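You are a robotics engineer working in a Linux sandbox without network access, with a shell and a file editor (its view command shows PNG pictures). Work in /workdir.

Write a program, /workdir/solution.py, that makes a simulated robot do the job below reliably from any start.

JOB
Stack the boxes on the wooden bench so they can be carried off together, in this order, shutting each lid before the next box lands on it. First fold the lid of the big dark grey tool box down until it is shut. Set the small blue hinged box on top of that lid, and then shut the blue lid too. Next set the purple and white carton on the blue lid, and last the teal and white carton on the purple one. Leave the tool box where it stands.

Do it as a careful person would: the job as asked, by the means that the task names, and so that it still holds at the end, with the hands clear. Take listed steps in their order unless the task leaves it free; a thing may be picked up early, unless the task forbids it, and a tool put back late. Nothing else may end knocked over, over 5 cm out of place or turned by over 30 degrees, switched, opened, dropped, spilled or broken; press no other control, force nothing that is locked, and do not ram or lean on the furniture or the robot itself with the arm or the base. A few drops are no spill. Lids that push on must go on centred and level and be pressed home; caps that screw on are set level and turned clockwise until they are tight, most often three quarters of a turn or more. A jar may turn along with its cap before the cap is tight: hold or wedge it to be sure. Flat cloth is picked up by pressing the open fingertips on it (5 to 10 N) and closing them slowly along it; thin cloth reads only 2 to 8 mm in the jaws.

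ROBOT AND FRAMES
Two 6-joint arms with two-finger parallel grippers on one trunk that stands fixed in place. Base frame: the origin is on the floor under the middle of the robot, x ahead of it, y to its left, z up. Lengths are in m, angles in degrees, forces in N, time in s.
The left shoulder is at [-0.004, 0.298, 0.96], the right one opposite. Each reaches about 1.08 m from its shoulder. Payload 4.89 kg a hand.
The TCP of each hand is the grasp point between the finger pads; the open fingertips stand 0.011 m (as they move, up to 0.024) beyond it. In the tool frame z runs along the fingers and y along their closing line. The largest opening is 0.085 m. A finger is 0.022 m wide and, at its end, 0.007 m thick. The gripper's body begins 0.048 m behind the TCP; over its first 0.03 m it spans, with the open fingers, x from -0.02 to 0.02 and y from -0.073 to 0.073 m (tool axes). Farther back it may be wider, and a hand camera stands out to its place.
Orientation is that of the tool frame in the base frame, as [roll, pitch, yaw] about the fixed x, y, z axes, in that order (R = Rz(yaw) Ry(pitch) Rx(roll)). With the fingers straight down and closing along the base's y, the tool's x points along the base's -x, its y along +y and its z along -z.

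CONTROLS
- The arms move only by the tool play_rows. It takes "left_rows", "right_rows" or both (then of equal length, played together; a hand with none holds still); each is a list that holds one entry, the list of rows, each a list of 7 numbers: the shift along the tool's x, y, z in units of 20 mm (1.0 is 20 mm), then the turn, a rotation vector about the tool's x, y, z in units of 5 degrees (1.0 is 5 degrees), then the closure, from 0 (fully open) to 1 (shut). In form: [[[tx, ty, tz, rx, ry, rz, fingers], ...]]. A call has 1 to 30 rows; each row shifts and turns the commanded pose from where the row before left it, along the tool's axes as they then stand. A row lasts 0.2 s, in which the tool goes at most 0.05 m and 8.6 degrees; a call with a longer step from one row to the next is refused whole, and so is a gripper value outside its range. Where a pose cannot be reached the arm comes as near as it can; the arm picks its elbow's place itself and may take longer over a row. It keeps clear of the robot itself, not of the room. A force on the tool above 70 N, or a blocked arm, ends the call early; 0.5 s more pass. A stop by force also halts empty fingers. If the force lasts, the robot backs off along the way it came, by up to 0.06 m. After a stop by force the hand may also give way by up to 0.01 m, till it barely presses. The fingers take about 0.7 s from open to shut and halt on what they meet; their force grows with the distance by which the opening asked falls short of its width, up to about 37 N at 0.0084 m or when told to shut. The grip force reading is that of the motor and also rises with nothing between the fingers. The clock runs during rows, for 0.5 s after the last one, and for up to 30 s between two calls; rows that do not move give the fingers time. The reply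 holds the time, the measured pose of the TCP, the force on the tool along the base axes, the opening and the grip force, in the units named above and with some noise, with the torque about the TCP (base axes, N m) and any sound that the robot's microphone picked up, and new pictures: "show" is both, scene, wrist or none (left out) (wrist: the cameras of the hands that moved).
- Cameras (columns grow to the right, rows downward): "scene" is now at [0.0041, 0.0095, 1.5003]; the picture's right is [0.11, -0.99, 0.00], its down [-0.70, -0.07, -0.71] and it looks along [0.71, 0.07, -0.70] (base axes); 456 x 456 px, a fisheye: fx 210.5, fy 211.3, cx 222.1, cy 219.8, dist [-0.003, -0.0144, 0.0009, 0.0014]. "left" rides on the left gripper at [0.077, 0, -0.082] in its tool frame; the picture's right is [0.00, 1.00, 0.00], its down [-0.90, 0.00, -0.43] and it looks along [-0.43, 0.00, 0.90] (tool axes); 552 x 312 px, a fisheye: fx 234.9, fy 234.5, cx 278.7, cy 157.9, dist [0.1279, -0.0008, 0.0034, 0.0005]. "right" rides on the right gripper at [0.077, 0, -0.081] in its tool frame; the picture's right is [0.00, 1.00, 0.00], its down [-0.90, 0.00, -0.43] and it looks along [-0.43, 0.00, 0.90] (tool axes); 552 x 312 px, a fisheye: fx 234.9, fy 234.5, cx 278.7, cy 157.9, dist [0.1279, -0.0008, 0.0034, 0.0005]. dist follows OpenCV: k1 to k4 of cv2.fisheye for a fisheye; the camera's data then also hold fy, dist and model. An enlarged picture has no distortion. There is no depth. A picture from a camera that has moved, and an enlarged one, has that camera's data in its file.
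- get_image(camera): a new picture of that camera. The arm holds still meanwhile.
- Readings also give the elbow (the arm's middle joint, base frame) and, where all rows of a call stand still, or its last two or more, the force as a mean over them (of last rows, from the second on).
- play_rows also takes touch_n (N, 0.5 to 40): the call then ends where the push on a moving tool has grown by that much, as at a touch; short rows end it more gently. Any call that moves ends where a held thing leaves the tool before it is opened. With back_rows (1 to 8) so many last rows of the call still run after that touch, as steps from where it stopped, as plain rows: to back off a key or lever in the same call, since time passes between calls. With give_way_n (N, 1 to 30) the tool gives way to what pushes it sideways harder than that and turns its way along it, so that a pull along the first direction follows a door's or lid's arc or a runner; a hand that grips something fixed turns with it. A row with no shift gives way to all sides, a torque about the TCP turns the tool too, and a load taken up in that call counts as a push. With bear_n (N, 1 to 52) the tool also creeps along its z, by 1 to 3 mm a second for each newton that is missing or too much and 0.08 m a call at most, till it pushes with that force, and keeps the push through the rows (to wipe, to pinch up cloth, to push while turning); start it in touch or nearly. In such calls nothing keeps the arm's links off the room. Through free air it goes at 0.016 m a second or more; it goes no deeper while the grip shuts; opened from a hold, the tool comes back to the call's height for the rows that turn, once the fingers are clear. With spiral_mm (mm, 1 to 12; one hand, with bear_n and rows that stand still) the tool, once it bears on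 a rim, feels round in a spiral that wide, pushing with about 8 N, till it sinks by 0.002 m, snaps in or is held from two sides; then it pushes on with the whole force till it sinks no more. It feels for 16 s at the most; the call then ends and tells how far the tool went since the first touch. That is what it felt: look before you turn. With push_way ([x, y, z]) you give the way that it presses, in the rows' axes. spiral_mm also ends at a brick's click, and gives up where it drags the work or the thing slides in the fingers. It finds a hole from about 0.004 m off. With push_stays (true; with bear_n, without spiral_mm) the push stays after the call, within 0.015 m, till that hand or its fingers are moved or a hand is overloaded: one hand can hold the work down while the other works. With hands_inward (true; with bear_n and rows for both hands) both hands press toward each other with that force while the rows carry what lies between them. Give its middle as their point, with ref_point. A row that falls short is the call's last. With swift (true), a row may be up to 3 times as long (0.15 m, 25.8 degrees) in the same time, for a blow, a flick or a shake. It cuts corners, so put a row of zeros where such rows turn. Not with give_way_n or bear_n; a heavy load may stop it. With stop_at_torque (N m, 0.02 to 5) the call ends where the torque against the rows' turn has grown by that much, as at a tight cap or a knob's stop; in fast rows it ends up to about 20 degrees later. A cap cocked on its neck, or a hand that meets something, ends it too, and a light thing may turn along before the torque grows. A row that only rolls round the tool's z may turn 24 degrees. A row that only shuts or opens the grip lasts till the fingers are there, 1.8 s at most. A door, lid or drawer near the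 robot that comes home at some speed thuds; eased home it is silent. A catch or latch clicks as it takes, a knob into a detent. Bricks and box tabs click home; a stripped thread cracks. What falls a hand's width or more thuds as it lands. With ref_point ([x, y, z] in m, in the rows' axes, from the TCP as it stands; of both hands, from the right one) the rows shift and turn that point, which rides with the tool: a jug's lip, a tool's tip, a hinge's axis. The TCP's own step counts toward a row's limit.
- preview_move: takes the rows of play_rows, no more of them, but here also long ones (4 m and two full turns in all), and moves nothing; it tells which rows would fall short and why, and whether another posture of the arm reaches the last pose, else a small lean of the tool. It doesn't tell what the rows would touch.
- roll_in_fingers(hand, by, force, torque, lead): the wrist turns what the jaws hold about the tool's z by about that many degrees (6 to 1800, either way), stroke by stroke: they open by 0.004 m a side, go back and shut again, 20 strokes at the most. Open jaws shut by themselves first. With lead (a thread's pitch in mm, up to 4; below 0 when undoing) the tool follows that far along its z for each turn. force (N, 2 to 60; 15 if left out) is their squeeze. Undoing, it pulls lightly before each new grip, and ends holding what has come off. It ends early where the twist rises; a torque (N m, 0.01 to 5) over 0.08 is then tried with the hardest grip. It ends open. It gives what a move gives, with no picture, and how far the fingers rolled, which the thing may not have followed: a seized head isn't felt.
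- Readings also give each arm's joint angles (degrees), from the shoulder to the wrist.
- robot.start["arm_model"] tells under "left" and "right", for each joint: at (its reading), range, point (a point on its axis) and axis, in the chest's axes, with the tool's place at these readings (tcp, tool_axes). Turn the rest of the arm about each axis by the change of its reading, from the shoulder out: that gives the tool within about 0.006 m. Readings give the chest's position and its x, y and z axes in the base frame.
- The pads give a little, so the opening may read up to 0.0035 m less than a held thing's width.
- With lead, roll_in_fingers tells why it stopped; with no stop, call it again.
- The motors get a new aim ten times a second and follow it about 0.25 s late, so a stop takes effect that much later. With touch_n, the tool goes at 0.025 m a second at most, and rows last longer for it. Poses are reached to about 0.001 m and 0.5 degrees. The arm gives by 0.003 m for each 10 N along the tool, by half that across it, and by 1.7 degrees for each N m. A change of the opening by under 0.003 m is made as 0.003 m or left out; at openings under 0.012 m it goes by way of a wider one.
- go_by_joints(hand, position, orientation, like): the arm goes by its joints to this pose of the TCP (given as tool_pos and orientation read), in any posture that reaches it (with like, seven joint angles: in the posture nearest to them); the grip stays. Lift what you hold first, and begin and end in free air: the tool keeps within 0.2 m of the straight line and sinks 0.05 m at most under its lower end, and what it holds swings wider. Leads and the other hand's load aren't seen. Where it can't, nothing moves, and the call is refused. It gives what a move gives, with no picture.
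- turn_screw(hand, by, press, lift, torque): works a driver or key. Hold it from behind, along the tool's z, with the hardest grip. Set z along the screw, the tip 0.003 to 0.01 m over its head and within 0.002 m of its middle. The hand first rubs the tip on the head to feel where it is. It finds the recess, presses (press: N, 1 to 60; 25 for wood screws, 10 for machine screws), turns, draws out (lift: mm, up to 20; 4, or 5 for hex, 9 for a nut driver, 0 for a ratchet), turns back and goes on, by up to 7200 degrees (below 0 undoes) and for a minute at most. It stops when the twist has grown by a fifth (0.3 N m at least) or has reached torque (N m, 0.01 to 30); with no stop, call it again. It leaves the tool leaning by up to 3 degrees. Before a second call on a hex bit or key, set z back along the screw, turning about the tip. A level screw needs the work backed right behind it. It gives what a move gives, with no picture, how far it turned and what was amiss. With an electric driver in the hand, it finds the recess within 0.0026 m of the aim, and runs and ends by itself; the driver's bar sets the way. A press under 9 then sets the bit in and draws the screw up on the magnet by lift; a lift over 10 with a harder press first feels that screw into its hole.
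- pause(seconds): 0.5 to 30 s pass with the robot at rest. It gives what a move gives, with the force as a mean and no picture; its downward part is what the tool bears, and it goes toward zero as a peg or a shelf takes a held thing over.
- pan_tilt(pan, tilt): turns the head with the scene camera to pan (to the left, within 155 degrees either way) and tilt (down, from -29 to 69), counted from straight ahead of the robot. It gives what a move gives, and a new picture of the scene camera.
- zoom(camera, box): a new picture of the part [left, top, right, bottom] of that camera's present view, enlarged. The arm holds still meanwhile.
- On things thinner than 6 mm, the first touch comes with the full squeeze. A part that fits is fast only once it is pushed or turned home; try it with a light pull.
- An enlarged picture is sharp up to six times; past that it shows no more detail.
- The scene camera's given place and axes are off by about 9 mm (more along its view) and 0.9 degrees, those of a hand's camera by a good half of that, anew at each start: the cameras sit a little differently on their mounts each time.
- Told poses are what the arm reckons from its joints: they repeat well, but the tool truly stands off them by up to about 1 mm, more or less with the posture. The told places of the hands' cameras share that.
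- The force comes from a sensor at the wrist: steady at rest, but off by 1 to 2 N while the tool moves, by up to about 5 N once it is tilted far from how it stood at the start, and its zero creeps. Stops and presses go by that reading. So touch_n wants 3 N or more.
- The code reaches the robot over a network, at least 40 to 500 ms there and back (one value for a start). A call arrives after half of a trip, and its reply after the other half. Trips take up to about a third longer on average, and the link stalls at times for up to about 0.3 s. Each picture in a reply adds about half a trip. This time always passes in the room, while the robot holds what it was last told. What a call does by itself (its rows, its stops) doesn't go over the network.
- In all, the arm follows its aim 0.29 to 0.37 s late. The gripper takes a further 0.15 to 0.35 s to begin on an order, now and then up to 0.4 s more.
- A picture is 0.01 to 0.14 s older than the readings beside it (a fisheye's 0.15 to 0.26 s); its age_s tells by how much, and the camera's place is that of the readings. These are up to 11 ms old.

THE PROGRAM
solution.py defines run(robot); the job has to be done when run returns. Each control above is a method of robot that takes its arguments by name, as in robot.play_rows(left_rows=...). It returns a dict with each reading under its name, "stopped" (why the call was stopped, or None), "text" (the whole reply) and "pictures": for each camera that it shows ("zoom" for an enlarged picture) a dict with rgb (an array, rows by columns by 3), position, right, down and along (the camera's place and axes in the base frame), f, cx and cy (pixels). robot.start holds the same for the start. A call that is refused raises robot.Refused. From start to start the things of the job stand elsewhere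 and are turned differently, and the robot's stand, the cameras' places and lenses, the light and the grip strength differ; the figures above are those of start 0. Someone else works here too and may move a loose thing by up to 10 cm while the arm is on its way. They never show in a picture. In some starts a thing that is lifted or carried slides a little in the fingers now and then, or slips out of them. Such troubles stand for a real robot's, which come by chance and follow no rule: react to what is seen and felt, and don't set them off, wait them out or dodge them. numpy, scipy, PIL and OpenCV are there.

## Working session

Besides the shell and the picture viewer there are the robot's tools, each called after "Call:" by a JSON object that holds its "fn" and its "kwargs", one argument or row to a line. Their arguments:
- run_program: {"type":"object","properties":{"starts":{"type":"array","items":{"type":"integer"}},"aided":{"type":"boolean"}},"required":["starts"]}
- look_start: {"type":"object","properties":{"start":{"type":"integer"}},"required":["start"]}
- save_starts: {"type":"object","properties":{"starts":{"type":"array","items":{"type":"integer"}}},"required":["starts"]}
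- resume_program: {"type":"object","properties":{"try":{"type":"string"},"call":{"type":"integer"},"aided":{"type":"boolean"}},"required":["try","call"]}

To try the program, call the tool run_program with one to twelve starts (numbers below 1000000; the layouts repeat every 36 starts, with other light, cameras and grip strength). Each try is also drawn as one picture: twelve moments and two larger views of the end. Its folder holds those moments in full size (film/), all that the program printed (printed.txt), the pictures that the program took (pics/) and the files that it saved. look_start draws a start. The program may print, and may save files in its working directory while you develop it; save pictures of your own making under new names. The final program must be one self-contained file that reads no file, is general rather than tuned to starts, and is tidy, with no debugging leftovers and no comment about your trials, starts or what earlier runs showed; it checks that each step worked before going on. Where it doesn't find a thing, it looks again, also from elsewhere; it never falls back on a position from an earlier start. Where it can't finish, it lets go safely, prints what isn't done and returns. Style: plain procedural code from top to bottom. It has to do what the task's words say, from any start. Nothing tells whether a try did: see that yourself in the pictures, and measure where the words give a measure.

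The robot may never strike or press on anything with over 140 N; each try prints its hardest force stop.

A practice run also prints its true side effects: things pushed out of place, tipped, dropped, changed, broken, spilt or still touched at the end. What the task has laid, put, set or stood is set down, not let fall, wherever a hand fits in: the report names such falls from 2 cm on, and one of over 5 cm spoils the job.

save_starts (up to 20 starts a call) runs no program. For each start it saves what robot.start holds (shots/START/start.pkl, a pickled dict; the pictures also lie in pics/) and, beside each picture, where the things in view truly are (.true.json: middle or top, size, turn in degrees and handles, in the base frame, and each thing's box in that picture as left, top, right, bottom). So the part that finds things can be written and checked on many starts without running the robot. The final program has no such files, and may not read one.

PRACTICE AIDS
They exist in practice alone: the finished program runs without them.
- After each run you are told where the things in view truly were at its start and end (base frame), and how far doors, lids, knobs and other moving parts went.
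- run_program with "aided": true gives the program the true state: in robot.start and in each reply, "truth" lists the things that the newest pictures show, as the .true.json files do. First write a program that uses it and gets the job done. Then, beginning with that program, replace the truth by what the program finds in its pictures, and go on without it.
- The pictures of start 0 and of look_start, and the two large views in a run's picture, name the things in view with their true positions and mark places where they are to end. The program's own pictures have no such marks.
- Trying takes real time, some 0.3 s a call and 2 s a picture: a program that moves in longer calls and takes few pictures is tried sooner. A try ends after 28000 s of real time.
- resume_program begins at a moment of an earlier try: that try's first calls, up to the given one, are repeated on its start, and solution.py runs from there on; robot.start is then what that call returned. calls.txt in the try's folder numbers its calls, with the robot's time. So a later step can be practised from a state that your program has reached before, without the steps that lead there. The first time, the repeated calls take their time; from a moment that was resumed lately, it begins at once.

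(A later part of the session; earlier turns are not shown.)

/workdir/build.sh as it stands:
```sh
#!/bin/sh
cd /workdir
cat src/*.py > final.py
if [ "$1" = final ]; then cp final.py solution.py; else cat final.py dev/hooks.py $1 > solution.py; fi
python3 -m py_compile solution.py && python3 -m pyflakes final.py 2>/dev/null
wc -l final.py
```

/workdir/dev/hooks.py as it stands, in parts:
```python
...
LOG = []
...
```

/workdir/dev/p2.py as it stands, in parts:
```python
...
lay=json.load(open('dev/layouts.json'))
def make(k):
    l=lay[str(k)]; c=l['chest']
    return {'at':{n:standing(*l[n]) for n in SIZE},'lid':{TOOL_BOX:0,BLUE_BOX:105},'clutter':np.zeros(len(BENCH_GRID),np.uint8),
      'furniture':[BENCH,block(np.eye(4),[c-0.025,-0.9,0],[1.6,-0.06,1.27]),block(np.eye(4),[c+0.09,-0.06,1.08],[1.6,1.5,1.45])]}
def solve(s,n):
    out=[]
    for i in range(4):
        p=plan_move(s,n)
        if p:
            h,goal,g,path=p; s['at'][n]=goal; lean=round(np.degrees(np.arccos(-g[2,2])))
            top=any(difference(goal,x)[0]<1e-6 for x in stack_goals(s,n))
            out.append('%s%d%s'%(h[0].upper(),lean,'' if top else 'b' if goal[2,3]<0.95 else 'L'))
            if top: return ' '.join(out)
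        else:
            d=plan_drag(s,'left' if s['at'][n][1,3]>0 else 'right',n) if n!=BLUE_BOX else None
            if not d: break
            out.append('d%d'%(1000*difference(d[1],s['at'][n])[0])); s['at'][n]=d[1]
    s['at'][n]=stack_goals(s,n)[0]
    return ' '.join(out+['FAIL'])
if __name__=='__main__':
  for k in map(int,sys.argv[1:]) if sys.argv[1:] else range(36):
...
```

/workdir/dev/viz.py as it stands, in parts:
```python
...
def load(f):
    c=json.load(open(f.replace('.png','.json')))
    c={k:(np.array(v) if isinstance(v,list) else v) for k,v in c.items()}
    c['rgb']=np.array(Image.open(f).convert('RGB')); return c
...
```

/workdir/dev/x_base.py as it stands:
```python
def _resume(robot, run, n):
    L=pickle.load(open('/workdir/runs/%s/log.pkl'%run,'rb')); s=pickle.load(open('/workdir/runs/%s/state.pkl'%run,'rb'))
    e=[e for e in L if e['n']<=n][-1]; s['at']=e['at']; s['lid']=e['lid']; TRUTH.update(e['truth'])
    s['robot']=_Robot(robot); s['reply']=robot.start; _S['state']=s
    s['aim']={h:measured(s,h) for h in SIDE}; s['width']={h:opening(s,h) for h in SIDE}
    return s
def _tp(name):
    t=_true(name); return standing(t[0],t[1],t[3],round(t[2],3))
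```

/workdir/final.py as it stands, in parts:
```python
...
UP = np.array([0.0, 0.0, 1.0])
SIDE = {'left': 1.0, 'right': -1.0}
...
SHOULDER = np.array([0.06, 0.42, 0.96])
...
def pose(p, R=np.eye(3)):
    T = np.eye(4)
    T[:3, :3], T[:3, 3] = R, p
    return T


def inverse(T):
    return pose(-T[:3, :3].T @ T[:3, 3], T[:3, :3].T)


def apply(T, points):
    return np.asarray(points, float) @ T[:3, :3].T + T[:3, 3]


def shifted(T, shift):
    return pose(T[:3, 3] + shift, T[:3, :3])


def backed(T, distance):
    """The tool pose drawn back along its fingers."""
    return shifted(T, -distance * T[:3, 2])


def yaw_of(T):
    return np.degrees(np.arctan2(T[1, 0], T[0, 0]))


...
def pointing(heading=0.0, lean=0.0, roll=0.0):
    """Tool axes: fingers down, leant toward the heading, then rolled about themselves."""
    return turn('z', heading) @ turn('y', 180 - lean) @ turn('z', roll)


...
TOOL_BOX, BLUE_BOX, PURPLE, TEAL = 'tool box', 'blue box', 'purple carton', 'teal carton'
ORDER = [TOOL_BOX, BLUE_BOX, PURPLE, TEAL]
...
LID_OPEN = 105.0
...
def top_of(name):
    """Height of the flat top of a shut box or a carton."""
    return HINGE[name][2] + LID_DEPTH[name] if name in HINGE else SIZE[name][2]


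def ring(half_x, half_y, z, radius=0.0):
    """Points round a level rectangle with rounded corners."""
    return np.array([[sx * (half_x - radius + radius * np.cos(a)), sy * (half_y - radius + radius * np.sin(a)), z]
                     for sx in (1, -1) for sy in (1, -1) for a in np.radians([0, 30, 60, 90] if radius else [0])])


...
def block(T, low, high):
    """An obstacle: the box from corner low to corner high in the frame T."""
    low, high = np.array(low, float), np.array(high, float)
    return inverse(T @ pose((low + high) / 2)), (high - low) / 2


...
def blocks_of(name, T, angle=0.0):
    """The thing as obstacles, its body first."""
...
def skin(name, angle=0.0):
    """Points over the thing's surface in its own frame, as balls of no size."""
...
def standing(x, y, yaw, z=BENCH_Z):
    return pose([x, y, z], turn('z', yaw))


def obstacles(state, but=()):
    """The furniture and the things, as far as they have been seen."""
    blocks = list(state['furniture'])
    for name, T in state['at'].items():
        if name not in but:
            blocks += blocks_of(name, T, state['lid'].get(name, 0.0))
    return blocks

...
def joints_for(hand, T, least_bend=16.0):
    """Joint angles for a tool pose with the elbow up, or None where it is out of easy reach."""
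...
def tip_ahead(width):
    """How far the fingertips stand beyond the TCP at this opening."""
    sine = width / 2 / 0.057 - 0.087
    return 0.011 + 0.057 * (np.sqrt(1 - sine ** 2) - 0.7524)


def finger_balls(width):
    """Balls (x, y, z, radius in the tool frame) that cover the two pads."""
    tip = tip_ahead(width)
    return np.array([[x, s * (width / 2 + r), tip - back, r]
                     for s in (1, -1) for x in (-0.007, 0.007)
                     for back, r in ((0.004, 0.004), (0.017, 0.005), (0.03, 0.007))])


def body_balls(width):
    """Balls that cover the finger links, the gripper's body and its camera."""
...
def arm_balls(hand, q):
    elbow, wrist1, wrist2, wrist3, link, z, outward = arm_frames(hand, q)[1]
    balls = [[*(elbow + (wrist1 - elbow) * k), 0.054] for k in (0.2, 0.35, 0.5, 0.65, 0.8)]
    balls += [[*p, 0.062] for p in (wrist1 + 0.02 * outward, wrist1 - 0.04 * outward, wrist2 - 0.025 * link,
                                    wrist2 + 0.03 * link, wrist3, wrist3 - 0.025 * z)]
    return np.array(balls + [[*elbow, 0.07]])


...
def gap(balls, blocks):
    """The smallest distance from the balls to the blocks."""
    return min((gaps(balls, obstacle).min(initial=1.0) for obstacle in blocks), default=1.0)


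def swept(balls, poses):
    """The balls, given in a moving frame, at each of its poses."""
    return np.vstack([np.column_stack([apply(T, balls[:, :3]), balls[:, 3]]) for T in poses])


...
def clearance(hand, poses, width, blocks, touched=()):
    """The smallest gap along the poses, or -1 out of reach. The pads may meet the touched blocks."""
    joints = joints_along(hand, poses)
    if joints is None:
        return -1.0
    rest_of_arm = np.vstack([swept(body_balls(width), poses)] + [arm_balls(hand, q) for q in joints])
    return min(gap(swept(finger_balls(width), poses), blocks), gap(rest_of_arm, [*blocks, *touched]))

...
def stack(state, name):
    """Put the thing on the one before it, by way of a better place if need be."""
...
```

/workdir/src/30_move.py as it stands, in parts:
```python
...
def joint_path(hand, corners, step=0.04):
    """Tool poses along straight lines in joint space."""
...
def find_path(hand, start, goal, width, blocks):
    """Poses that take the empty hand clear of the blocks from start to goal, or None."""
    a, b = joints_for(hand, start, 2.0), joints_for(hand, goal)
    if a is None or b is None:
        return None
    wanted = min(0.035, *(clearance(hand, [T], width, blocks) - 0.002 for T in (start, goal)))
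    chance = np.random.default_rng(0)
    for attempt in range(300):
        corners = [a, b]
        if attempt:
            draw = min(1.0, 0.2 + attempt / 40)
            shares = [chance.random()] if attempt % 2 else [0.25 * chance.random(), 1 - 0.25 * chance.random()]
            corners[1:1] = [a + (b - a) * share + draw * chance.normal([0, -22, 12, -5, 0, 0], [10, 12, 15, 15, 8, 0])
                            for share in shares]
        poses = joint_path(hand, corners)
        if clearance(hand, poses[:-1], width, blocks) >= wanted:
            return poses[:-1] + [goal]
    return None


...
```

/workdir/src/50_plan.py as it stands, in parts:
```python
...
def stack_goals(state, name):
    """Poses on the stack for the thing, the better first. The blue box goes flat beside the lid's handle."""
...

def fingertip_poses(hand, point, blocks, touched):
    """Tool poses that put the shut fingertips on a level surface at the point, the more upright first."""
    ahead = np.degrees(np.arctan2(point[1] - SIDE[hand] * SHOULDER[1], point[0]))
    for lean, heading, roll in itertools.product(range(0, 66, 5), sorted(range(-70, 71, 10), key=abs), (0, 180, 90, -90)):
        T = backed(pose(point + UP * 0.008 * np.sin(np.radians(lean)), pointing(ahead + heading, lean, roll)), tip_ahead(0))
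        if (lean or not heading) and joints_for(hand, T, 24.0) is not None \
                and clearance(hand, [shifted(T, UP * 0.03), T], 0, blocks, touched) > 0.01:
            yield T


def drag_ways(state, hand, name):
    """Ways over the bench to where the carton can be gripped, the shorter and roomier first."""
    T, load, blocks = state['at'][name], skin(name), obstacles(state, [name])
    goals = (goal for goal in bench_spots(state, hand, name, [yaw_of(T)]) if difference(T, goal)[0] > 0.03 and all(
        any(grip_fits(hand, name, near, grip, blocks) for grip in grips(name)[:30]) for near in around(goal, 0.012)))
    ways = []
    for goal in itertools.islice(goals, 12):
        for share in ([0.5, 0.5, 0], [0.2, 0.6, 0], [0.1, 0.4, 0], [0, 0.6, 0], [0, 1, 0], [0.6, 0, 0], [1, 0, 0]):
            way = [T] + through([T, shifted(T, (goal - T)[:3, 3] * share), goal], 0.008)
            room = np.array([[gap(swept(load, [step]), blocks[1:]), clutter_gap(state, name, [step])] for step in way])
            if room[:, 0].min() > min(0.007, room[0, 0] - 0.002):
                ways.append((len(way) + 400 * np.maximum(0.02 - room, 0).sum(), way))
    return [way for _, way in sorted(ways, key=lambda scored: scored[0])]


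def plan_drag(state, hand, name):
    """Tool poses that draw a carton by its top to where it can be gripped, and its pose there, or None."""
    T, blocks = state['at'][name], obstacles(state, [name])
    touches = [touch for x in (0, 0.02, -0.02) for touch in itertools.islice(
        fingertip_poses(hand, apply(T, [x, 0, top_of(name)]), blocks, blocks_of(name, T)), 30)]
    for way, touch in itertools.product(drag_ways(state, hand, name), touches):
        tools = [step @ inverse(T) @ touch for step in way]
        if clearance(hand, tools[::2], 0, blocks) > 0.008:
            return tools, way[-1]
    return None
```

Call:
{"fn": "run_program", "kwargs": {
  "starts": [1,6,20,27,16],
  "aided": true
}}

```text
start 1: the program ran to its end; ended at 451 s after 176 calls; force stops 0; side effects: none; picture: runs/026_start1/film.png
truly, at the start (base frame, m): second tool box lid middle [1.008, 0.05, 1.117], turned to 105.0 degrees (shut 0.0, open 105.0); lunch box middle [0.733, -0.5, 0.921], turned 104.0 degrees; lunch box lid middle [0.625, -0.528, 1.01], turned to 105.0 degrees (shut 0.0, open 105.0); staple carton middle [0.714, 0.338, 0.922], turned -53.0 degrees
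truly, at the end (base frame, m): second tool box lid middle [0.831, 0.05, 1.067], turned to -0.0 degrees (shut 0.0, open 105.0); lunch box middle [0.828, -0.106, 1.101], turned -1.0 degrees; lunch box lid middle [0.828, -0.108, 1.146], turned to -0.0 degrees (shut 0.0, open 105.0); staple carton middle [0.83, -0.095, 1.176], turned -31.0 degrees; anchor carton middle [0.829, -0.093, 1.221], turned -31.0 degrees
truly, parts that move: second tool box lid turns from 0 (shut) to 105 (open) degrees: 105 at the start, -0 to 105 on the way, -0 at the end; lunch box lid turns from 0 (shut) to 105 (open) degrees: 105 at the start, -0 to 105 on the way, -0 at the end; key blank drawer slides from 0 (shut) to 160 (open) mm: -0 at the start, -0 to -0 on the way, -0 at the end; cord cleat drawer slides from 0 (shut) to 160 (open) mm: 0 at the start, 0 to 0 on the way, 0 at the end; mending plate drawer slides from 0 (shut) to 160 (open) mm: 0 at the start, 0 to 0 on the way, 0 at the end; closet rod socket drawer slides from 0 (shut) to 160 (open) mm: -0 at the start, -0 to -0 on the way, -0 at the end; stair button drawer slides from 0 (shut) to 160 (open) mm: 0 at the start, 0 to 0 on the way, 0 at the end; hinge pin drawer slides from 0 (shut) to 160 (open) mm: 0 at the start, 0 to 0 on the way, 0 at the end
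done

start 6: the program ran to its end; ended at 430 s after 194 calls; force stops 0; side effects: none; picture: runs/026_start6/film.png
truly, at the start (base frame, m): second tool box lid middle [0.99, 0.0, 1.117], turned to 105.0 degrees (shut 0.0, open 105.0); lunch box middle [0.713, -0.365, 0.921], turned 178.0 degrees; lunch box lid middle [0.71, -0.477, 1.01], turned to 105.0 degrees (shut 0.0, open 105.0); staple carton middle [0.682, 0.436, 0.922], turned -114.0 degrees; anchor carton middle [0.99, 0.183, 0.922], turned -27.0 degrees
truly, at the end (base frame, m): second tool box lid middle [0.814, 0.0, 1.067], turned to -0.0 degrees (shut 0.0, open 105.0); lunch box middle [0.811, -0.158, 1.101], turned -2.0 degrees; lunch box lid middle [0.811, -0.161, 1.146], turned to -0.0 degrees (shut 0.0, open 105.0); staple carton middle [0.815, -0.149, 1.176], turned 163.0 degrees; anchor carton middle [0.812, -0.15, 1.221], turned -17.0 degrees
truly, parts that move: second tool box lid turns from 0 (shut) to 105 (open) degrees: 105 at the start, -0 to 105 on the way, -0 at the end; lunch box lid turns from 0 (shut) to 105 (open) degrees: 105 at the start, -0 to 105 on the way, -0 at the end; key blank drawer slides from 0 (shut) to 160 (open) mm: -0 at the start, -0 to -0 on the way, -0 at the end; cord cleat drawer slides from 0 (shut) to 160 (open) mm: 0 at the start, 0 to 0 on the way, 0 at the end; mending plate drawer slides from 0 (shut) to 160 (open) mm: -0 at the start, -0 to -0 on the way, -0 at the end; stair button drawer slides from 0 (shut) to 160 (open) mm: 0 at the start, 0 to 0 on the way, 0 at the end; top fitting chest drawer slides from 0 (shut) to 215 (open) mm: 0 at the start, 0 to 0 on the way, 0 at the end; second fitting chest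 drawer slides from 0 (shut) to 215 (open) mm: 0 at the start, 0 to 0 on the way, 0 at the end
done

start 20: the program ran to its end; ended at 480 s after 201 calls; force stops 0; side effects: none; picture: runs/026_start20/film.png
truly, at the start (base frame, m): second tool box lid middle [0.988, 0.05, 1.117], turned to 105.0 degrees (shut 0.0, open 105.0); lunch box middle [0.745, -0.466, 0.921], turned -42.0 degrees; lunch box lid middle [0.819, -0.382, 1.01], turned to 105.0 degrees (shut 0.0, open 105.0); staple carton middle [0.967, 0.397, 0.922], turned -101.0 degrees
truly, at the end (base frame, m): second tool box lid middle [0.811, 0.05, 1.067], turned to -0.0 degrees (shut 0.0, open 105.0); lunch box middle [0.809, -0.106, 1.101], turned -2.0 degrees; lunch box lid middle [0.809, -0.109, 1.146], turned to -0.0 degrees (shut 0.0, open 105.0); staple carton middle [0.811, -0.097, 1.176], turned -17.0 degrees; anchor carton middle [0.812, -0.095, 1.221], turned -17.0 degrees
truly, parts that move: second tool box lid turns from 0 (shut) to 105 (open) degrees: 105 at the start, -0 to 105 on the way, -0 at the end; lunch box lid turns from 0 (shut) to 105 (open) degrees: 105 at the start, -0 to 105 on the way, -0 at the end; key blank drawer slides from 0 (shut) to 160 (open) mm: -0 at the start, -0 to -0 on the way, -0 at the end; cord cleat drawer slides from 0 (shut) to 160 (open) mm: 0 at the start, 0 to 0 on the way, 0 at the end; closet rod socket drawer slides from 0 (shut) to 160 (open) mm: -0 at the start, -0 to -0 on the way, -0 at the end; stair button drawer slides from 0 (shut) to 160 (open) mm: 0 at the start, 0 to 0 on the way, 0 at the end; hinge pin drawer slides from 0 (shut) to 160 (open) mm: 0 at the start, 0 to 0 on the way, 0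 at the end; top fitting chest drawer slides from 0 (shut) to 215 (open) mm: 0 at the start, 0 to 0 on the way, 0 at the end
done

start 27: the program ran to its end; ended at 306 s after 126 calls; force stops 0; side effects: none; picture: runs/026_start27/film.png
truly, at the start (base frame, m): second tool box lid middle [1.004, 0.1, 1.117], turned to 105.0 degrees (shut 0.0, open 105.0); lunch box middle [0.788, -0.5, 0.921], turned -123.0 degrees; lunch box lid middle [0.882, -0.561, 1.01], turned to 105.0 degrees (shut 0.0, open 105.0); staple carton middle [0.751, 0.48, 0.922], turned 122.0 degrees
truly, at the end (base frame, m): second tool box lid middle [0.827, 0.1, 1.067], turned to -0.0 degrees (shut 0.0, open 105.0); lunch box middle [0.825, -0.057, 1.101], turned -1.0 degrees; lunch box lid middle [0.825, -0.06, 1.147], turned to -0.0 degrees (shut 0.0, open 105.0); staple carton middle [0.83, -0.046, 1.176], turned 164.0 degrees; anchor carton middle [1.017, 0.165, 0.922], turned 122.0 degrees; spring clamp middle [1.102, 0.412, 0.912], turned -82.0 degrees; cord cleat drawer middle [1.198, 0.392, 1.172], slid to 0.0 (shut 0.0, open 0.16); key blank drawer middle [1.198, 0.392, 1.247], slid to 0.0 (shut 0.0, open 0.16); stair button drawer middle [1.198, 0.507, 1.172], slid to 0.0 (shut 0.0, open 0.16); tool box middle [0.828, 0.1, 0.961], turned -90.0 degrees; spring clamp middle [1.232, 0.409, 0.912], turned -90.0 degrees; spring clamp middle [1.232, 0.207, 0.912], turned -95.0 degrees; mending plate drawer middle [1.198, 0.392, 1.322], slid to -0.0 (shut 0.0, open 0.16); cross screwdriver middle [0.919, 0.63, 0.915], turned -70.0 degrees; g clamp middle [1.07, 0.65, 0.913], turned -90.0 degrees; hinge pin drawer middle [1.198, 0.507, 1.322],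 slid to 0.0 (shut 0.0, open 0.16)
truly, parts that move: second tool box lid turns from 0 (shut) to 105 (open) degrees: 105 at the start, -0 to 105 on the way, -0 at the end; lunch box lid turns from 0 (shut) to 105 (open) degrees: 105 at the start, -0 to 105 on the way, -0 at the end; key blank drawer slides from 0 (shut) to 160 (open) mm: 0 at the start, 0 to 0 on the way, 0 at the end; cord cleat drawer slides from 0 (shut) to 160 (open) mm: 0 at the start, 0 to 0 on the way, 0 at the end; mending plate drawer slides from 0 (shut) to 160 (open) mm: -0 at the start, -0 to -0 on the way, -0 at the end; closet rod socket drawer slides from 0 (shut) to 160 (open) mm: -0 at the start, -0 to -0 on the way, -0 at the end; stair button drawer slides from 0 (shut) to 160 (open) mm: 0 at the start, 0 to 0 on the way, 0 at the end; top fitting chest drawer slides from 0 (shut) to 215 (open) mm: 0 at the start, 0 to 0 on the way, 0 at the end
Not done: the teal carton can neither be gripped nor drawn out

start 16: the program ran to its end; ended at 412 s after 175 calls; force stops 0; side effects: none; picture: runs/026_start16/film.png
truly, at the start (base frame, m): second tool box lid middle [0.995, 0.106, 1.117], turned to 105.0 degrees (shut 0.0, open 105.0); lunch box middle [0.846, -0.215, 0.921], turned -162.0 degrees; lunch box lid middle [0.88, -0.321, 1.01], turned to 105.0 degrees (shut 0.0, open 105.0); staple carton middle [0.698, 0.42, 0.922], turned 166.0 degrees; anchor carton middle [0.784, 0.555, 0.922], turned -83.0 degrees
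truly, at the end (base frame, m): second tool box lid middle [0.818, 0.106, 1.067], turned to -0.0 degrees (shut 0.0, open 105.0); lunch box middle [0.813, -0.051, 1.101], turned -1.0 degrees; lunch box lid middle [0.813, -0.053, 1.146], turned to -0.0 degrees (shut 0.0, open 105.0); staple carton middle [0.816, -0.038, 1.176], turned 164.0 degrees; anchor carton middle [0.813, -0.04, 1.221], turned 164.0 degrees
truly, parts that move: second tool box lid turns from 0 (shut) to 105 (open) degrees: 105 at the start, -0 to 105 on the way, -0 at the end; lunch box lid turns from 0 (shut) to 105 (open) degrees: 105 at the start, -0 to 105 on the way, -0 at the end; key blank drawer slides from 0 (shut) to 160 (open) mm: -0 at the start, -0 to -0 on the way, -0 at the end; cord cleat drawer slides from 0 (shut) to 160 (open) mm: 0 at the start, 0 to 0 on the way, 0 at the end; mending plate drawer slides from 0 (shut) to 160 (open) mm: -0 at the start, -0 to -0 on the way, -0 at the end; closet rod socket drawer slides from 0 (shut) to 160 (open) mm: -0 at the start, -0 to -0 on the way, -0 at the end; stair button drawer slides from 0 (shut) to 160 (open) mm: 0 at the start, 0 to 0 on the way, 0 at the end; hinge pin drawer slides from 0 (shut) to 160 (open) mm: 0 at the start, 0 to 0 on the way, 0 at the end
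done
```

```bash
cd /workdir && python3 dev/sm.py 026; tail -12 runs/026_start27/trace.txt | cut -c1-160; grep -h dragplan runs/026*/trace.txt; python3 dev/lv.py 026_start27 dev/out.png 3 330 $(grep -e 'search teal' runs/026_start27/trace.txt | tail -3 | awk '{print $1}' | tr '\n' ' ')
```

```text
026_start1 b:R0 p:L35 noplan drag(-0.1 3.1 0.5 yaw 2.3) noplan drag(-2.9 2.3 0.5 yaw 1.6) t:L5L t:R35
026_start16 b:R0b b:R0 p:L30 NOTAKE noplan drag(1.9 1.6 0.5 yaw 0.1) p:L30 t:L35
026_start20 b:R0 SLIP7 b:R0 noplan drag(-2.4 0.4 0.5 yaw 2.8) p:L0b p:L35 noplan drag(-0.5 2.4 0.5 yaw -0.1) t:L10L t:R25
026_start27 b:R0 p:L30 noplan drag(2.7 79.7 0.5 yaw 1.7) noplan
026_start6 b:R0 p:L5L p:R15 noplan drag(-3.6 4.5 0.5 yaw -4.5) t:L10L t:R20
115   271    search purple carton (0.829 -0.048 1.154 164) err -0.6 -1.9 0.5 yaw -0.2 tilt 0/0 q 0.94 s 1.00 0.5s
115   271    search teal carton (1.025 0.252 0.900 124) err 6.1 3.9 0.5 yaw 0.6 tilt 0/0 q 0.99 s 0.33 0.3s
115   271 inspect left purple carton True
118   278    search teal carton (1.020 0.245 0.900 124) err 0.7 -3.3 0.5 yaw 0.7 tilt 0/0 q 0.89 s 1.00 0.2s
118   278 inspect left teal carton True
118   278 plan teal carton None 0.0s
118   278 dragplan [1.02  0.245] -> [0.967 0.376] lean 55 2.0s
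122   296 dragged teal carton (1.020 0.245 0.900 124) err 2.7 79.7 0.5 yaw 1.7 tilt 0/0 2.2s
126   305    search teal carton (1.015 0.164 0.900 121) err -2.3 -1.1 0.5 yaw -0.7 tilt 0/0 q 0.96 s 0.91 0.2s
126   305 inspect left teal carton True
126   305 plan teal carton None 0.0s
126   305 end [('tool box', array([0.828, 0.1  , 0.9  , 0.   , 0.   ])), ('blue box', array([ 8.250e-01, -5.700e-02,  1.079e+00,  8.900e+01,  0.000e+00])), ('pu
120   300 dragplan [1.012 0.222] -> [0.971 0.328] lean 40 2.1s
130   338 dragplan [0.972 0.326] -> [0.936 0.363] lean 10 0.8s
129   302 dragplan [0.76  0.366] -> [0.78  0.421] lean 0 0.8s
108   253 dragplan [0.968 0.397] -> [0.915 0.398] lean 10 0.6s
153   354 dragplan [0.989 0.195] -> [0.95  0.328] lean 50 2.0s
118   278 dragplan [1.02  0.245] -> [0.967 0.376] lean 55 2.0s
147   321 dragplan [0.991 0.183] -> [0.951 0.279] lean 30 1.6s
(330, 990, 3)
```

View /workdir/runs/026_start27/film.png

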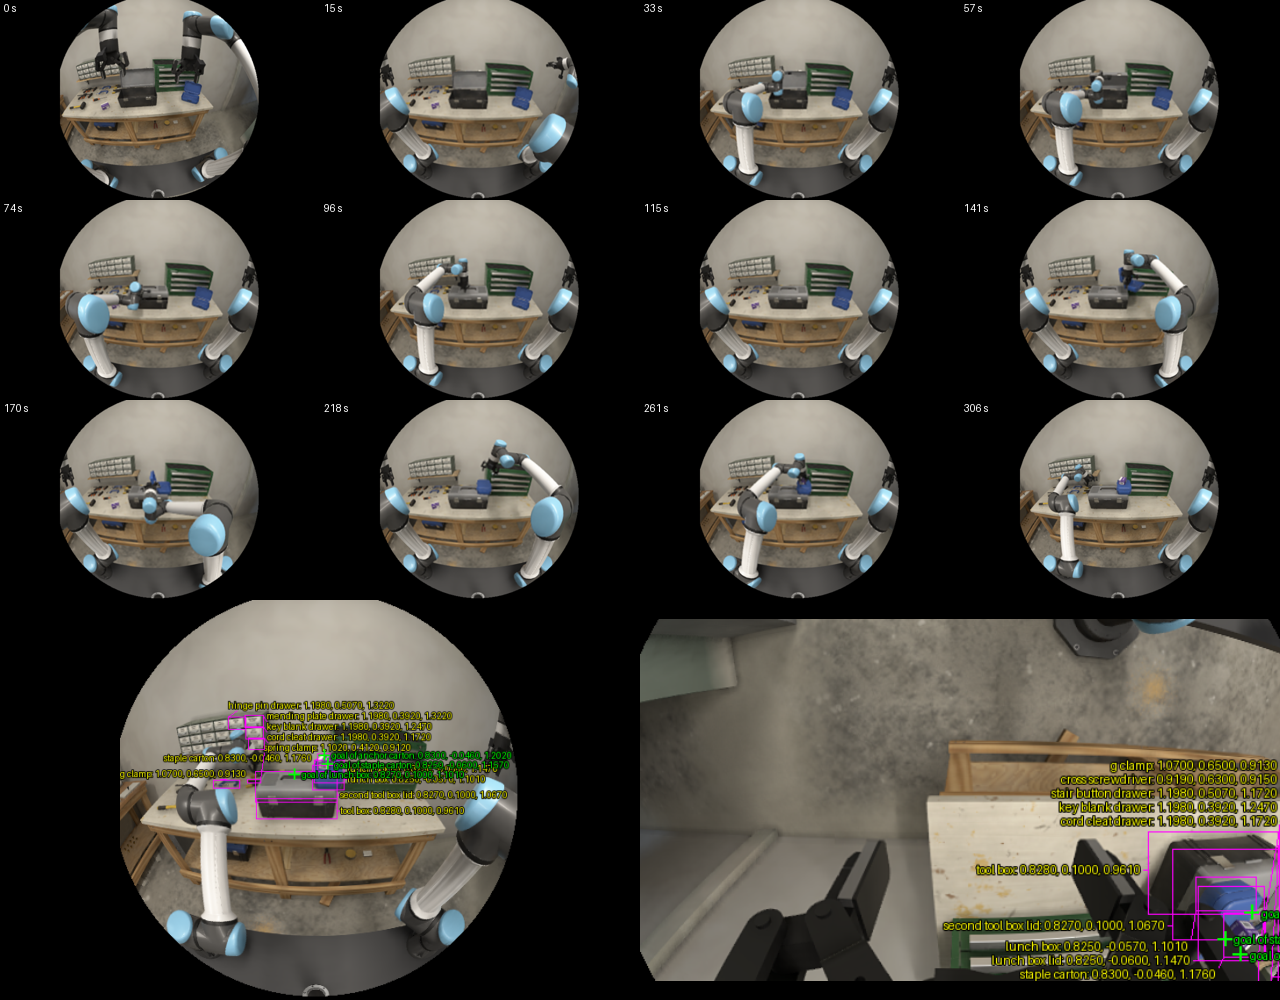

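```bash
cd /workdir && cat > dev/p3.py <<'E'
"""planner under random 8 cm moves: p3.py NAMEINDEX seed count"""
import sys; sys.path.insert(0,'/workdir/dev')
from p2 import *
from multiprocessing import Pool
n=ORDER[int(sys.argv[1])]
def one(a):
    k,seed=a; rng=np.random.default_rng([k,seed]); s=make(k); l=lay[str(k)]
    for m in ORDER[1:ORDER.index(n)]: s['at'][m]=stack_goals(s,m)[0]; s['lid'][BLUE_BOX]=0
    box=s['at'][TOOL_BOX]; T0=s['at'][n]
    clamp=block(np.eye(4),[1.04,box[1,3]+0.2,0],[1.3,0.9,0.95]); chest=block(np.eye(4),[l['chest'],-0.9,0],[1.6,-0.1,1.27])
    for t in range(50):
        a=rng.uniform(0,2*np.pi); T=shifted(T0,rng.uniform(0.06,0.1)*np.array([np.cos(a),np.sin(a),0]))
        if gap(swept(skin(n,LID_OPEN),[T]),obstacles(s,[n])[3:]+[clamp,chest])>0.012 and T[0,3]>l['chest']-0.39+0.05: break
    s['at'][n]=T; t0=time.time()
    r=solve(s,n)
    return k,np.round(T[:2,3],3),round(yaw_of(T)),np.round((T-box)[:2,3],3),r,round(time.time()-t0)
if __name__=='__main__':
    res=Pool(2).map(one,[(k,seed) for k in range(36) for seed in range(int(sys.argv[2]))],chunksize=2)
    for r in res:
        if 'FAIL' in r[4]: print(*r)
    print(n,sum('FAIL' in r[4] for r in res),'of',len(res),'slowest',max(r[5] for r in res))
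E
for i in 1 2 3; do python3 dev/p3.py $i 5; done
```

```text
22 [ 0.945 -0.21 ] -171 [ 0.18 -0.31] FAIL 0
blue box 1 of 180 slowest 1
purple carton 0 of 180 slowest 4
1 [1.038 0.166] 0 [0.205 0.116] FAIL 1
1 [1.044 0.167] 0 [0.211 0.117] FAIL 1
20 [0.992 0.111] -52 [0.179 0.061] FAIL 2
20 [1.028 0.117] -52 [0.215 0.067] FAIL 1
20 [1.002 0.114] -52 [0.189 0.064] FAIL 1
20 [1.007 0.121] -52 [0.194 0.071] FAIL 2
27 [0.996 0.179] 123 [0.167 0.079] FAIL 2
27 [1.102 0.2  ] 123 [0.273 0.1  ] FAIL 1
27 [1.105 0.204] 123 [0.276 0.104] FAIL 1
27 [1.009 0.158] 123 [0.18  0.058] FAIL 2
27 [1.029 0.171] 123 [0.2   0.071] FAIL 1
29 [0.934 0.101] -100 [0.164 0.069] FAIL 2
teal carton 12 of 180 slowest 2
```

```bash
cd /workdir && cat > dev/p4.py <<'E'
import sys; sys.path.insert(0,'/workdir/dev')
from p2 import *
import final
cases=[(1,1.038,0.166,0),(20,0.992,0.111,-52),(20,1.028,0.117,-52),(20,1.007,0.121,-52),(27,0.996,0.179,123),(27,1.102,0.2,123),(27,1.009,0.158,123),(27,1.029,0.171,123),(27,1.017,0.165,122),(29,0.934,0.101,-100)]
for k,x,y,yaw in cases:
    s=make(k); s['lid'][BLUE_BOX]=0
    for m in ORDER[1:3]: s['at'][m]=stack_goals(s,m)[0]
    T=s['at'][TEAL]=standing(x,y,yaw); blocks=obstacles(s,[TEAL]); out=[]
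    for width in (0,0.085):
      for bend in (24,16,6):
        best=(-1,)
        for px,py in itertools.product((0,0.033,-0.033),(0,0.018,-0.018)):
            point=apply(T,[px,py,0.045]); ahead=np.degrees(np.arctan2(point[1]-0.42,point[0]))
            for lean,heading,roll in itertools.product(range(0,76,5),range(-90,11,10),(0,180,90,-90)):
                P=backed(pose(point+UP*0.008*np.sin(np.radians(lean)),pointing(ahead+heading,lean,roll)),tip_ahead(width))
                if width:
                    low=-np.sign(P[2,1]); P=shifted(P,-low*P[:3,1]*0.046)
                q=joints_for('left',P,bend)
                if q is None: continue
                c=gap(np.vstack([swept(body_balls(width),[P]),swept(finger_balls(width),[P]),arm_balls('left',q)]),blocks)
                best=max(best,(round(c,3),lean,heading,roll,px,py))
        out.append(best[:4])
    print(k,x,y,*out,flush=True)
E
python3 dev/p4.py
```

```text
1 1.038 0.166 (np.float64(0.023), 60, -40, 90) (np.float64(0.039), 65, -60, 90) (np.float64(0.039), 65, -60, 90) (np.float64(0.017), 65, -50, 90) (np.float64(0.02), 55, -40, 0) (np.float64(0.02), 55, -40, 0)
20 0.992 0.111 (np.float64(0.013), 65, -60, 90) (np.float64(0.014), 55, -60, 90) (np.float64(0.014), 55, -60, 90) (np.float64(0.0), 55, -60, 90) (np.float64(0.009), 65, -60, 90) (np.float64(0.009), 65, -60, 90)
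20 1.028 0.117 (np.float64(0.033), 65, -60, 90) (np.float64(0.033), 65, -60, 90) (np.float64(0.033), 65, -60, 90) (np.float64(0.011), 65, -50, 90) (np.float64(0.017), 65, -60, 90) (np.float64(0.021), 65, -60, 90)
20 1.007 0.121 (np.float64(0.016), 65, -60, 90) (np.float64(0.029), 65, -60, 90) (np.float64(0.029), 65, -60, 90) (np.float64(0.013), 65, -60, 90) (np.float64(0.014), 55, -60, 90) (np.float64(0.014), 55, -60, 90)
27 0.996 0.179 (np.float64(0.0), 65, -60, 90) (np.float64(0.011), 65, -60, 90) (np.float64(0.011), 65, -60, 90) (np.float64(-0.0), 65, -60, 90) (np.float64(-0.0), 65, -60, 90) (np.float64(0.001), 30, -40, 90)
27 1.102 0.2 (np.float64(0.026), 60, -40, 90) (np.float64(0.029), 65, -50, 90) (np.float64(0.029), 65, -50, 90) (np.float64(0.018), 65, -50, 180) (np.float64(0.018), 65, -50, 180) (np.float64(0.02), 55, -50, 0)
27 1.009 0.158 (np.float64(0.007), 65, -60, 90) (np.float64(0.008), 60, -60, 90) (np.float64(0.008), 60, -60, 90) (np.float64(-0.003), 60, -60, 90) (np.float64(-0.002), 60, -60, 0) (np.float64(0.0), 30, -40, 90)
27 1.029 0.171 (np.float64(0.018), 65, -60, 90) (np.float64(0.018), 65, -60, 90) (np.float64(0.027), 65, -60, 90) (np.float64(0.001), 60, -50, 0) (np.float64(0.016), 65, -60, 90) (np.float64(0.016), 65, -60, 90)
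27 1.017 0.165 (np.float64(0.006), 65, -60, 90) (np.float64(0.016), 60, -60, 90) (np.float64(0.016), 60, -60, 90) (np.float64(0.004), 65, -60, 90) (np.float64(0.005), 60, -60, 90) (np.float64(0.005), 60, -60, 90)
29 0.934 0.101 (np.float64(0.018), 35, -60, 90) (np.float64(0.027), 65, -80, 90) (np.float64(0.027), 65, -80, 90) (np.float64(0.016), 25, -40, 90) (np.float64(0.018), 25, -50, 90) (np.float64(0.022), 20, -40, 90)
```

```bash
cd /workdir && python3 - <<'E'
p='src/50_plan.py'; s=open(p).read()
old=s[s.index("def fingertip_poses"):s.index("def drag_ways")]
new='''def fingertip_poses(hand, point, blocks, touched, room=0.01, least_bend=24.0):
    """Tool poses that put the shut fingertips on a level surface at the point, the more upright first."""
    ahead = np.degrees(np.arctan2(point[1] - SIDE[hand] * SHOULDER[1], point[0]))
    for lean, heading, roll in itertools.product(range(0, 71, 5), sorted(range(-70, 71, 10), key=abs), (0, 180, 90, -90)):
        T = backed(pose(point + UP * 0.008 * np.sin(np.radians(lean)), pointing(ahead + heading, lean, roll)), tip_ahead(0))
        if (lean or not heading) and joints_for(hand, T, least_bend) is not None \\
                and clearance(hand, [shifted(T, UP * 0.03), T], 0, blocks, touched) > room:
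            yield T


'''
s=s.replace(old,new)
old=s[s.index("def plan_drag"):]
new='''def plan_drag(state, hand, name):
    """Tool poses that draw a carton by its top toward where it can be gripped, and its pose there, or None."""
    T, blocks, ways = state['at'][name], obstacles(state, [name]), drag_ways(state, hand, name)
    middle, corners = ring(0.02, 0, top_of(name))[::2], ring(0.032, 0.017, top_of(name))
    for points, room, least_bend in (([middle.mean(axis=0), *middle], 0.01, 24.0), (corners, 0.005, 17.0)):
        touches = [touch for point in apply(T, points) for touch in itertools.islice(
            fingertip_poses(hand, point, blocks, blocks_of(name, T), room, least_bend), 30)]
        for way, touch in itertools.product(ways + [way[:7] for way in ways], touches):
            tools = [step @ inverse(T) @ touch for step in way]
            if clearance(hand, tools[::2], 0, blocks) > 0.8 * room:
                return tools, way[-1]
    return None
'''
s=s.replace(old,new); open(p,'w').write(s)
E
./build.sh; sed -i 's/for i in range(4):/for i in range(7):/' dev/p2.py; python3 dev/p3.py 3 5
```

```text
1255 final.py
20 [0.992 0.111] -52 [0.179 0.061] FAIL 3
27 [1.009 0.158] 123 [0.18  0.058] FAIL 3
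teal carton 2 of 180 slowest 7
```

```bash
cd /workdir && cat > dev/x_res.py <<'E'
def run(robot):
    s=_resume(robot,'026_start27',126)
    try:
        stack(s,TEAL); print('done')
    except Unfinished as e: print('Not done',e)
    finally: pickle.dump(LOG, open('log.pkl', 'wb'))
E
./build.sh "dev/x_base.py dev/x_res.py"
```

```text
1255 final.py
```

Call:
{"fn": "resume_program", "kwargs": {
  "try": "026_start27",
  "call": 126,
  "aided": true
}}

```text
start 27: the program crashed; ended at 306 s after 0 calls; force stops 0; side effects: none; picture: runs/027_start27/film.png
truly, at the start (base frame, m): second tool box lid middle [1.004, 0.1, 1.117], turned to 105.0 degrees (shut 0.0, open 105.0); lunch box middle [0.788, -0.5, 0.921], turned -123.0 degrees; lunch box lid middle [0.882, -0.561, 1.01], turned to 105.0 degrees (shut 0.0, open 105.0); staple carton middle [0.751, 0.48, 0.922], turned 122.0 degrees
truly, at the end (base frame, m): second tool box lid middle [0.827, 0.1, 1.067], turned to -0.0 degrees (shut 0.0, open 105.0); lunch box middle [0.825, -0.057, 1.101], turned -1.0 degrees; lunch box lid middle [0.825, -0.06, 1.147], turned to -0.0 degrees (shut 0.0, open 105.0); staple carton middle [0.83, -0.046, 1.176], turned 164.0 degrees; anchor carton middle [1.017, 0.165, 0.922], turned 122.0 degrees; spring clamp middle [1.102, 0.412, 0.912], turned -82.0 degrees; cord cleat drawer middle [1.198, 0.392, 1.172], slid to 0.0 (shut 0.0, open 0.16); key blank drawer middle [1.198, 0.392, 1.247], slid to 0.0 (shut 0.0, open 0.16); stair button drawer middle [1.198, 0.507, 1.172], slid to 0.0 (shut 0.0, open 0.16); tool box middle [0.828, 0.1, 0.961], turned -90.0 degrees; spring clamp middle [1.232, 0.409, 0.912], turned -90.0 degrees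; spring clamp middle [1.232, 0.207, 0.912], turned -95.0 degrees; mending plate drawer middle [1.198, 0.392, 1.322], slid to -0.0 (shut 0.0, open 0.16); cross screwdriver middle [0.919, 0.63, 0.915], turned -70.0 degrees; g clamp middle [1.07, 0.65, 0.913], turned -90.0 degrees; hinge pin drawer middle [1.198, 0.507, 1.322], slid to 0.0 (shut 0.0, open 0.16)
truly, parts that move: second tool box lid turns from 0 (shut) to 105 (open) degrees: 105 at the start, -0 to 105 on the way, -0 at the end; lunch box lid turns from 0 (shut) to 105 (open) degrees: 105 at the start, -0 to 105 on the way, -0 at the end; key blank drawer slides from 0 (shut) to 160 (open) mm: 0 at the start, 0 to 0 on the way, 0 at the end; cord cleat drawer slides from 0 (shut) to 160 (open) mm: 0 at the start, 0 to 0 on the way, 0 at the end; mending plate drawer slides from 0 (shut) to 160 (open) mm: -0 at the start, -0 to -0 on the way, -0 at the end; closet rod socket drawer slides from 0 (shut) to 160 (open) mm: -0 at the start, -0 to -0 on the way, -0 at the end; stair button drawer slides from 0 (shut) to 160 (open) mm: 0 at the start, 0 to 0 on the way, 0 at the end; top fitting chest drawer slides from 0 (shut) to 215 (open) mm: 0 at the start, 0 to 0 on the way, 0 at the end
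Traceback (most recent call last):
  File "solution.py", line 1348, in run
    stack(s,TEAL); print('done')
    ~~~~~^^^^^^^^
  File "solution.py", line 1209, in stack
    find(state, hand, name)
    ~~~~^^^^^^^^^^^^^^^^^^^
  File "solution.py", line 711, in find
    if name in state['at'] and inspect(state, hand, name):
                               ~~~~~~~^^^^^^^^^^^^^^^^^^^
  File "solution.py", line 1302, in g
    t0 = _time.process_time(); r = f(*a, **kw); after(r, _time.process_time() - t0, *a, **kw); return r
                                   ~^^^^^^^^^^
  File "solution.py", line 692, in inspect
    travel(state, hand, choices[-1])
    ~~~~~~^^^^^^^^^^^^^^^^^^^^^^^^^^
  File "solution.py", line 390, in travel
    path = find_path(hand, state['aim'][hand], goal, widest, obstacles(state))
  File "solution.py", line 382, in find_path
    if clearance(hand, poses[:-1], width, blocks) >= wanted:
       ~~~~~~~~~^^^^^^^^^^^^^^^^^^^^^^^^^^^^^^^^^
  File "solution.py", line 301, in clearance
    rest_of_arm = np.vstack([swept(body_balls(width), poses)] + [arm_balls(hand, q) for q in joints])
                             ~~~~~^^^^^^^^^^^^^^^^^^^^^^^^^^
  File "solution.py", line 282, in swept
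    return np.vstack([np.column_stack([apply(T, balls[:, :3]), balls[:, 3]]) for T in poses])
           ~~~~~~~~~^^^^^^^^^^^^^^^^^^^^^^^^^^^^^^^^^^^^^^^^^^^^^^^^^^^^^^^^^^^^^^^^^^^^^^^^^
ValueError: need at least one array to concatenate
```

```bash
cd /workdir && python3 - <<'E'
p='src/30_move.py'; s=open(p).read()
old='''        poses = joint_path(hand, corners)
        if clearance(hand, poses[:-1], width, blocks) >= wanted:
            return poses[:-1] + [goal]
'''
new='''        poses = joint_path(hand, corners)[:-1] + [goal]
        if clearance(hand, poses, width, blocks) >= wanted:
            return poses
'''
print(old in s, new in s)
s=s.replace(old,new); open(p,'w').write(s)
E
./build.sh "dev/x_base.py dev/x_res.py"
```

```text
True False
1255 final.py
```

Call:
{"fn": "resume_program", "kwargs": {
  "try": "026_start27",
  "call": 126,
  "aided": true
}}

```text
start 27: the program ran to its end; ended at 308 s after 3 calls; force stops 0; side effects: none; picture: runs/028_start27/film.png
truly, at the start (base frame, m): second tool box lid middle [1.004, 0.1, 1.117], turned to 105.0 degrees (shut 0.0, open 105.0); lunch box middle [0.788, -0.5, 0.921], turned -123.0 degrees; lunch box lid middle [0.882, -0.561, 1.01], turned to 105.0 degrees (shut 0.0, open 105.0); staple carton middle [0.751, 0.48, 0.922], turned 122.0 degrees
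truly, at the end (base frame, m): second tool box lid middle [0.827, 0.1, 1.067], turned to -0.0 degrees (shut 0.0, open 105.0); lunch box middle [0.825, -0.057, 1.101], turned -1.0 degrees; lunch box lid middle [0.825, -0.06, 1.147], turned to -0.0 degrees (shut 0.0, open 105.0); staple carton middle [0.83, -0.046, 1.176], turned 164.0 degrees; anchor carton middle [1.017, 0.165, 0.922], turned 122.0 degrees; spring clamp middle [1.102, 0.412, 0.912], turned -82.0 degrees; cord cleat drawer middle [1.198, 0.392, 1.172], slid to 0.0 (shut 0.0, open 0.16); key blank drawer middle [1.198, 0.392, 1.247], slid to 0.0 (shut 0.0, open 0.16); stair button drawer middle [1.198, 0.507, 1.172], slid to 0.0 (shut 0.0, open 0.16); tool box middle [0.828, 0.1, 0.961], turned -90.0 degrees; spring clamp middle [1.232, 0.409, 0.912], turned -90.0 degrees; spring clamp middle [1.232, 0.207, 0.912], turned -95.0 degrees; mending plate drawer middle [1.198, 0.392, 1.322], slid to -0.0 (shut 0.0, open 0.16); cross screwdriver middle [0.919, 0.63, 0.915], turned -70.0 degrees; g clamp middle [1.07, 0.65, 0.913], turned -90.0 degrees; hinge pin drawer middle [1.198, 0.507, 1.322], slid to 0.0 (shut 0.0, open 0.16)
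truly, parts that move: second tool box lid turns from 0 (shut) to 105 (open) degrees: 105 at the start, -0 to 105 on the way, -0 at the end; lunch box lid turns from 0 (shut) to 105 (open) degrees: 105 at the start, -0 to 105 on the way, -0 at the end; cord cleat drawer slides from 0 (shut) to 160 (open) mm: 0 at the start, 0 to 0 on the way, 0 at the end; key blank drawer slides from 0 (shut) to 160 (open) mm: 0 at the start, 0 to 0 on the way, 0 at the end; stair button drawer slides from 0 (shut) to 160 (open) mm: 0 at the start, 0 to 0 on the way, 0 at the end; mending plate drawer slides from 0 (shut) to 160 (open) mm: -0 at the start, -0 to -0 on the way, -0 at the end; hinge pin drawer slides from 0 (shut) to 160 (open) mm: 0 at the start, 0 to 0 on the way, 0 at the end
Not done the teal carton can neither be gripped nor drawn out
```

```bash
cd /workdir && cat > dev/d3.py <<'E'
import pickle,sys
sys.path.insert(0,'/workdir'); from final import *
L=pickle.load(open('runs/028_start27/log.pkl','rb')); s=pickle.load(open('runs/026_start27/state.pkl','rb'))
s['at']=L[-1]['at']; n=TEAL; T=s['at'][n]; blocks=obstacles(s,[n])
print(np.round(T[:3,3],3),yaw_of(T),np.round(s['at'][TOOL_BOX][:3,3],3),yaw_of(s['at'][TOOL_BOX]))
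ways=drag_ways(s,'left',n); print(len(ways),'ways')
for p in apply(T,np.vstack([ring(0.032,0.017,0.045),ring(0.038,0.022,0.045)])):
    for room in (0.005,0.002,0.0):
        t=list(fingertip_poses('left',p,blocks,blocks_of(n,T),room,17.0)); print(np.round(p,3),room,len(t),end=' | ')
    print()
P=backed(pose(apply(T,[0.032,0.017,0.052]),pointing(-14-60,60,90)),tip_ahead(0))
print([round(gap(swept(body_balls(0),[P]),[b]),3) for b in blocks])
E
python3 dev/d3.py
```

```text
[1.02  0.245 0.9  ] 123.69888945520623 [0.83  0.096 0.9  ] -0.36802092804837866
52 ways
[0.988 0.262 0.945] 0.005 22 | [0.988 0.262 0.945] 0.002 32 | [0.988 0.262 0.945] 0.0 36 | 
[1.016 0.281 0.945] 0.005 48 | [1.016 0.281 0.945] 0.002 57 | [1.016 0.281 0.945] 0.0 63 | 
[1.023 0.209 0.945] 0.005 2 | [1.023 0.209 0.945] 0.002 3 | [1.023 0.209 0.945] 0.0 3 | 
[1.052 0.227 0.945] 0.005 6 | [1.052 0.227 0.945] 0.002 16 | [1.052 0.227 0.945] 0.0 20 | 
[0.98  0.264 0.945] 0.005 26 | [0.98  0.264 0.945] 0.002 34 | [0.98  0.264 0.945] 0.0 36 | 
[1.017 0.288 0.945] 0.005 61 | [1.017 0.288 0.945] 0.002 67 | [1.017 0.288 0.945] 0.0 77 | 
[1.022 0.201 0.945] 0.005 2 | [1.022 0.201 0.945] 0.002 2 | [1.022 0.201 0.945] 0.0 3 | 
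[1.059 0.225 0.945] 0.005 12 | [1.059 0.225 0.945] 0.002 16 | [1.059 0.225 0.945] 0.0 21 | 
[np.float64(0.049), np.float64(0.341), np.float64(0.059), np.float64(0.021), np.float64(0.022), np.float64(0.179), np.float64(0.289), np.float64(0.304), np.float64(0.364)]
```

```bash
cd /workdir && sed -i "s/s\['at'\]=L\[-1\]\['at'\]; //" dev/d3.py && python3 dev/d3.py; cat runs/028_start27/trace.txt | cut -c1-150
```

```text
[1.015 0.164 0.9  ] 121.29553126957735 [0.83  0.096 0.9  ] -0.36802092804837866
37 ways
[0.984 0.182 0.945] 0.005 0 | [0.984 0.182 0.945] 0.002 0 | [0.984 0.182 0.945] 0.0 0 | 
[1.013 0.2   0.945] 0.005 0 | [1.013 0.2   0.945] 0.002 0 | [1.013 0.2   0.945] 0.0 4 | 
[1.017 0.128 0.945] 0.005 0 | [1.017 0.128 0.945] 0.002 0 | [1.017 0.128 0.945] 0.0 0 | 
[1.046 0.145 0.945] 0.005 0 | [1.046 0.145 0.945] 0.002 0 | [1.046 0.145 0.945] 0.0 0 | 
[0.976 0.185 0.945] 0.005 0 | [0.976 0.185 0.945] 0.002 0 | [0.976 0.185 0.945] 0.0 0 | 
[1.014 0.208 0.945] 0.005 1 | [1.014 0.208 0.945] 0.002 4 | [1.014 0.208 0.945] 0.0 4 | 
[1.016 0.12  0.945] 0.005 0 | [1.016 0.12  0.945] 0.002 0 | [1.016 0.12  0.945] 0.0 0 | 
[1.053 0.143 0.945] 0.005 0 | [1.053 0.143 0.945] 0.002 0 | [1.053 0.143 0.945] 0.0 0 | 
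[np.float64(0.049), np.float64(0.262), np.float64(0.061), np.float64(-0.027), np.float64(-0.028), np.float64(0.124), np.float64(0.215), np.float64(0.235), np.float64(0.297)]
  3   308    search teal carton (1.015 0.164 0.900 122) err -2.3 -0.9 0.5 yaw -0.5 tilt 0/0 q 0.96 s 0.91 0.2s
  3   308 inspect left teal carton True
  3   308 plan teal carton None 0.0s
```

```bash
cd /workdir && sed -i 's/ring(0.032, 0.017, top_of(name))/ring(0.037, 0.021, top_of(name))/; s/(corners, 0.005, 17.0)/(corners, 0.002, 17.0)/' src/50_plan.py && ./build.sh "dev/x_base.py dev/x_res.py"
```

```text
1255 final.py
```

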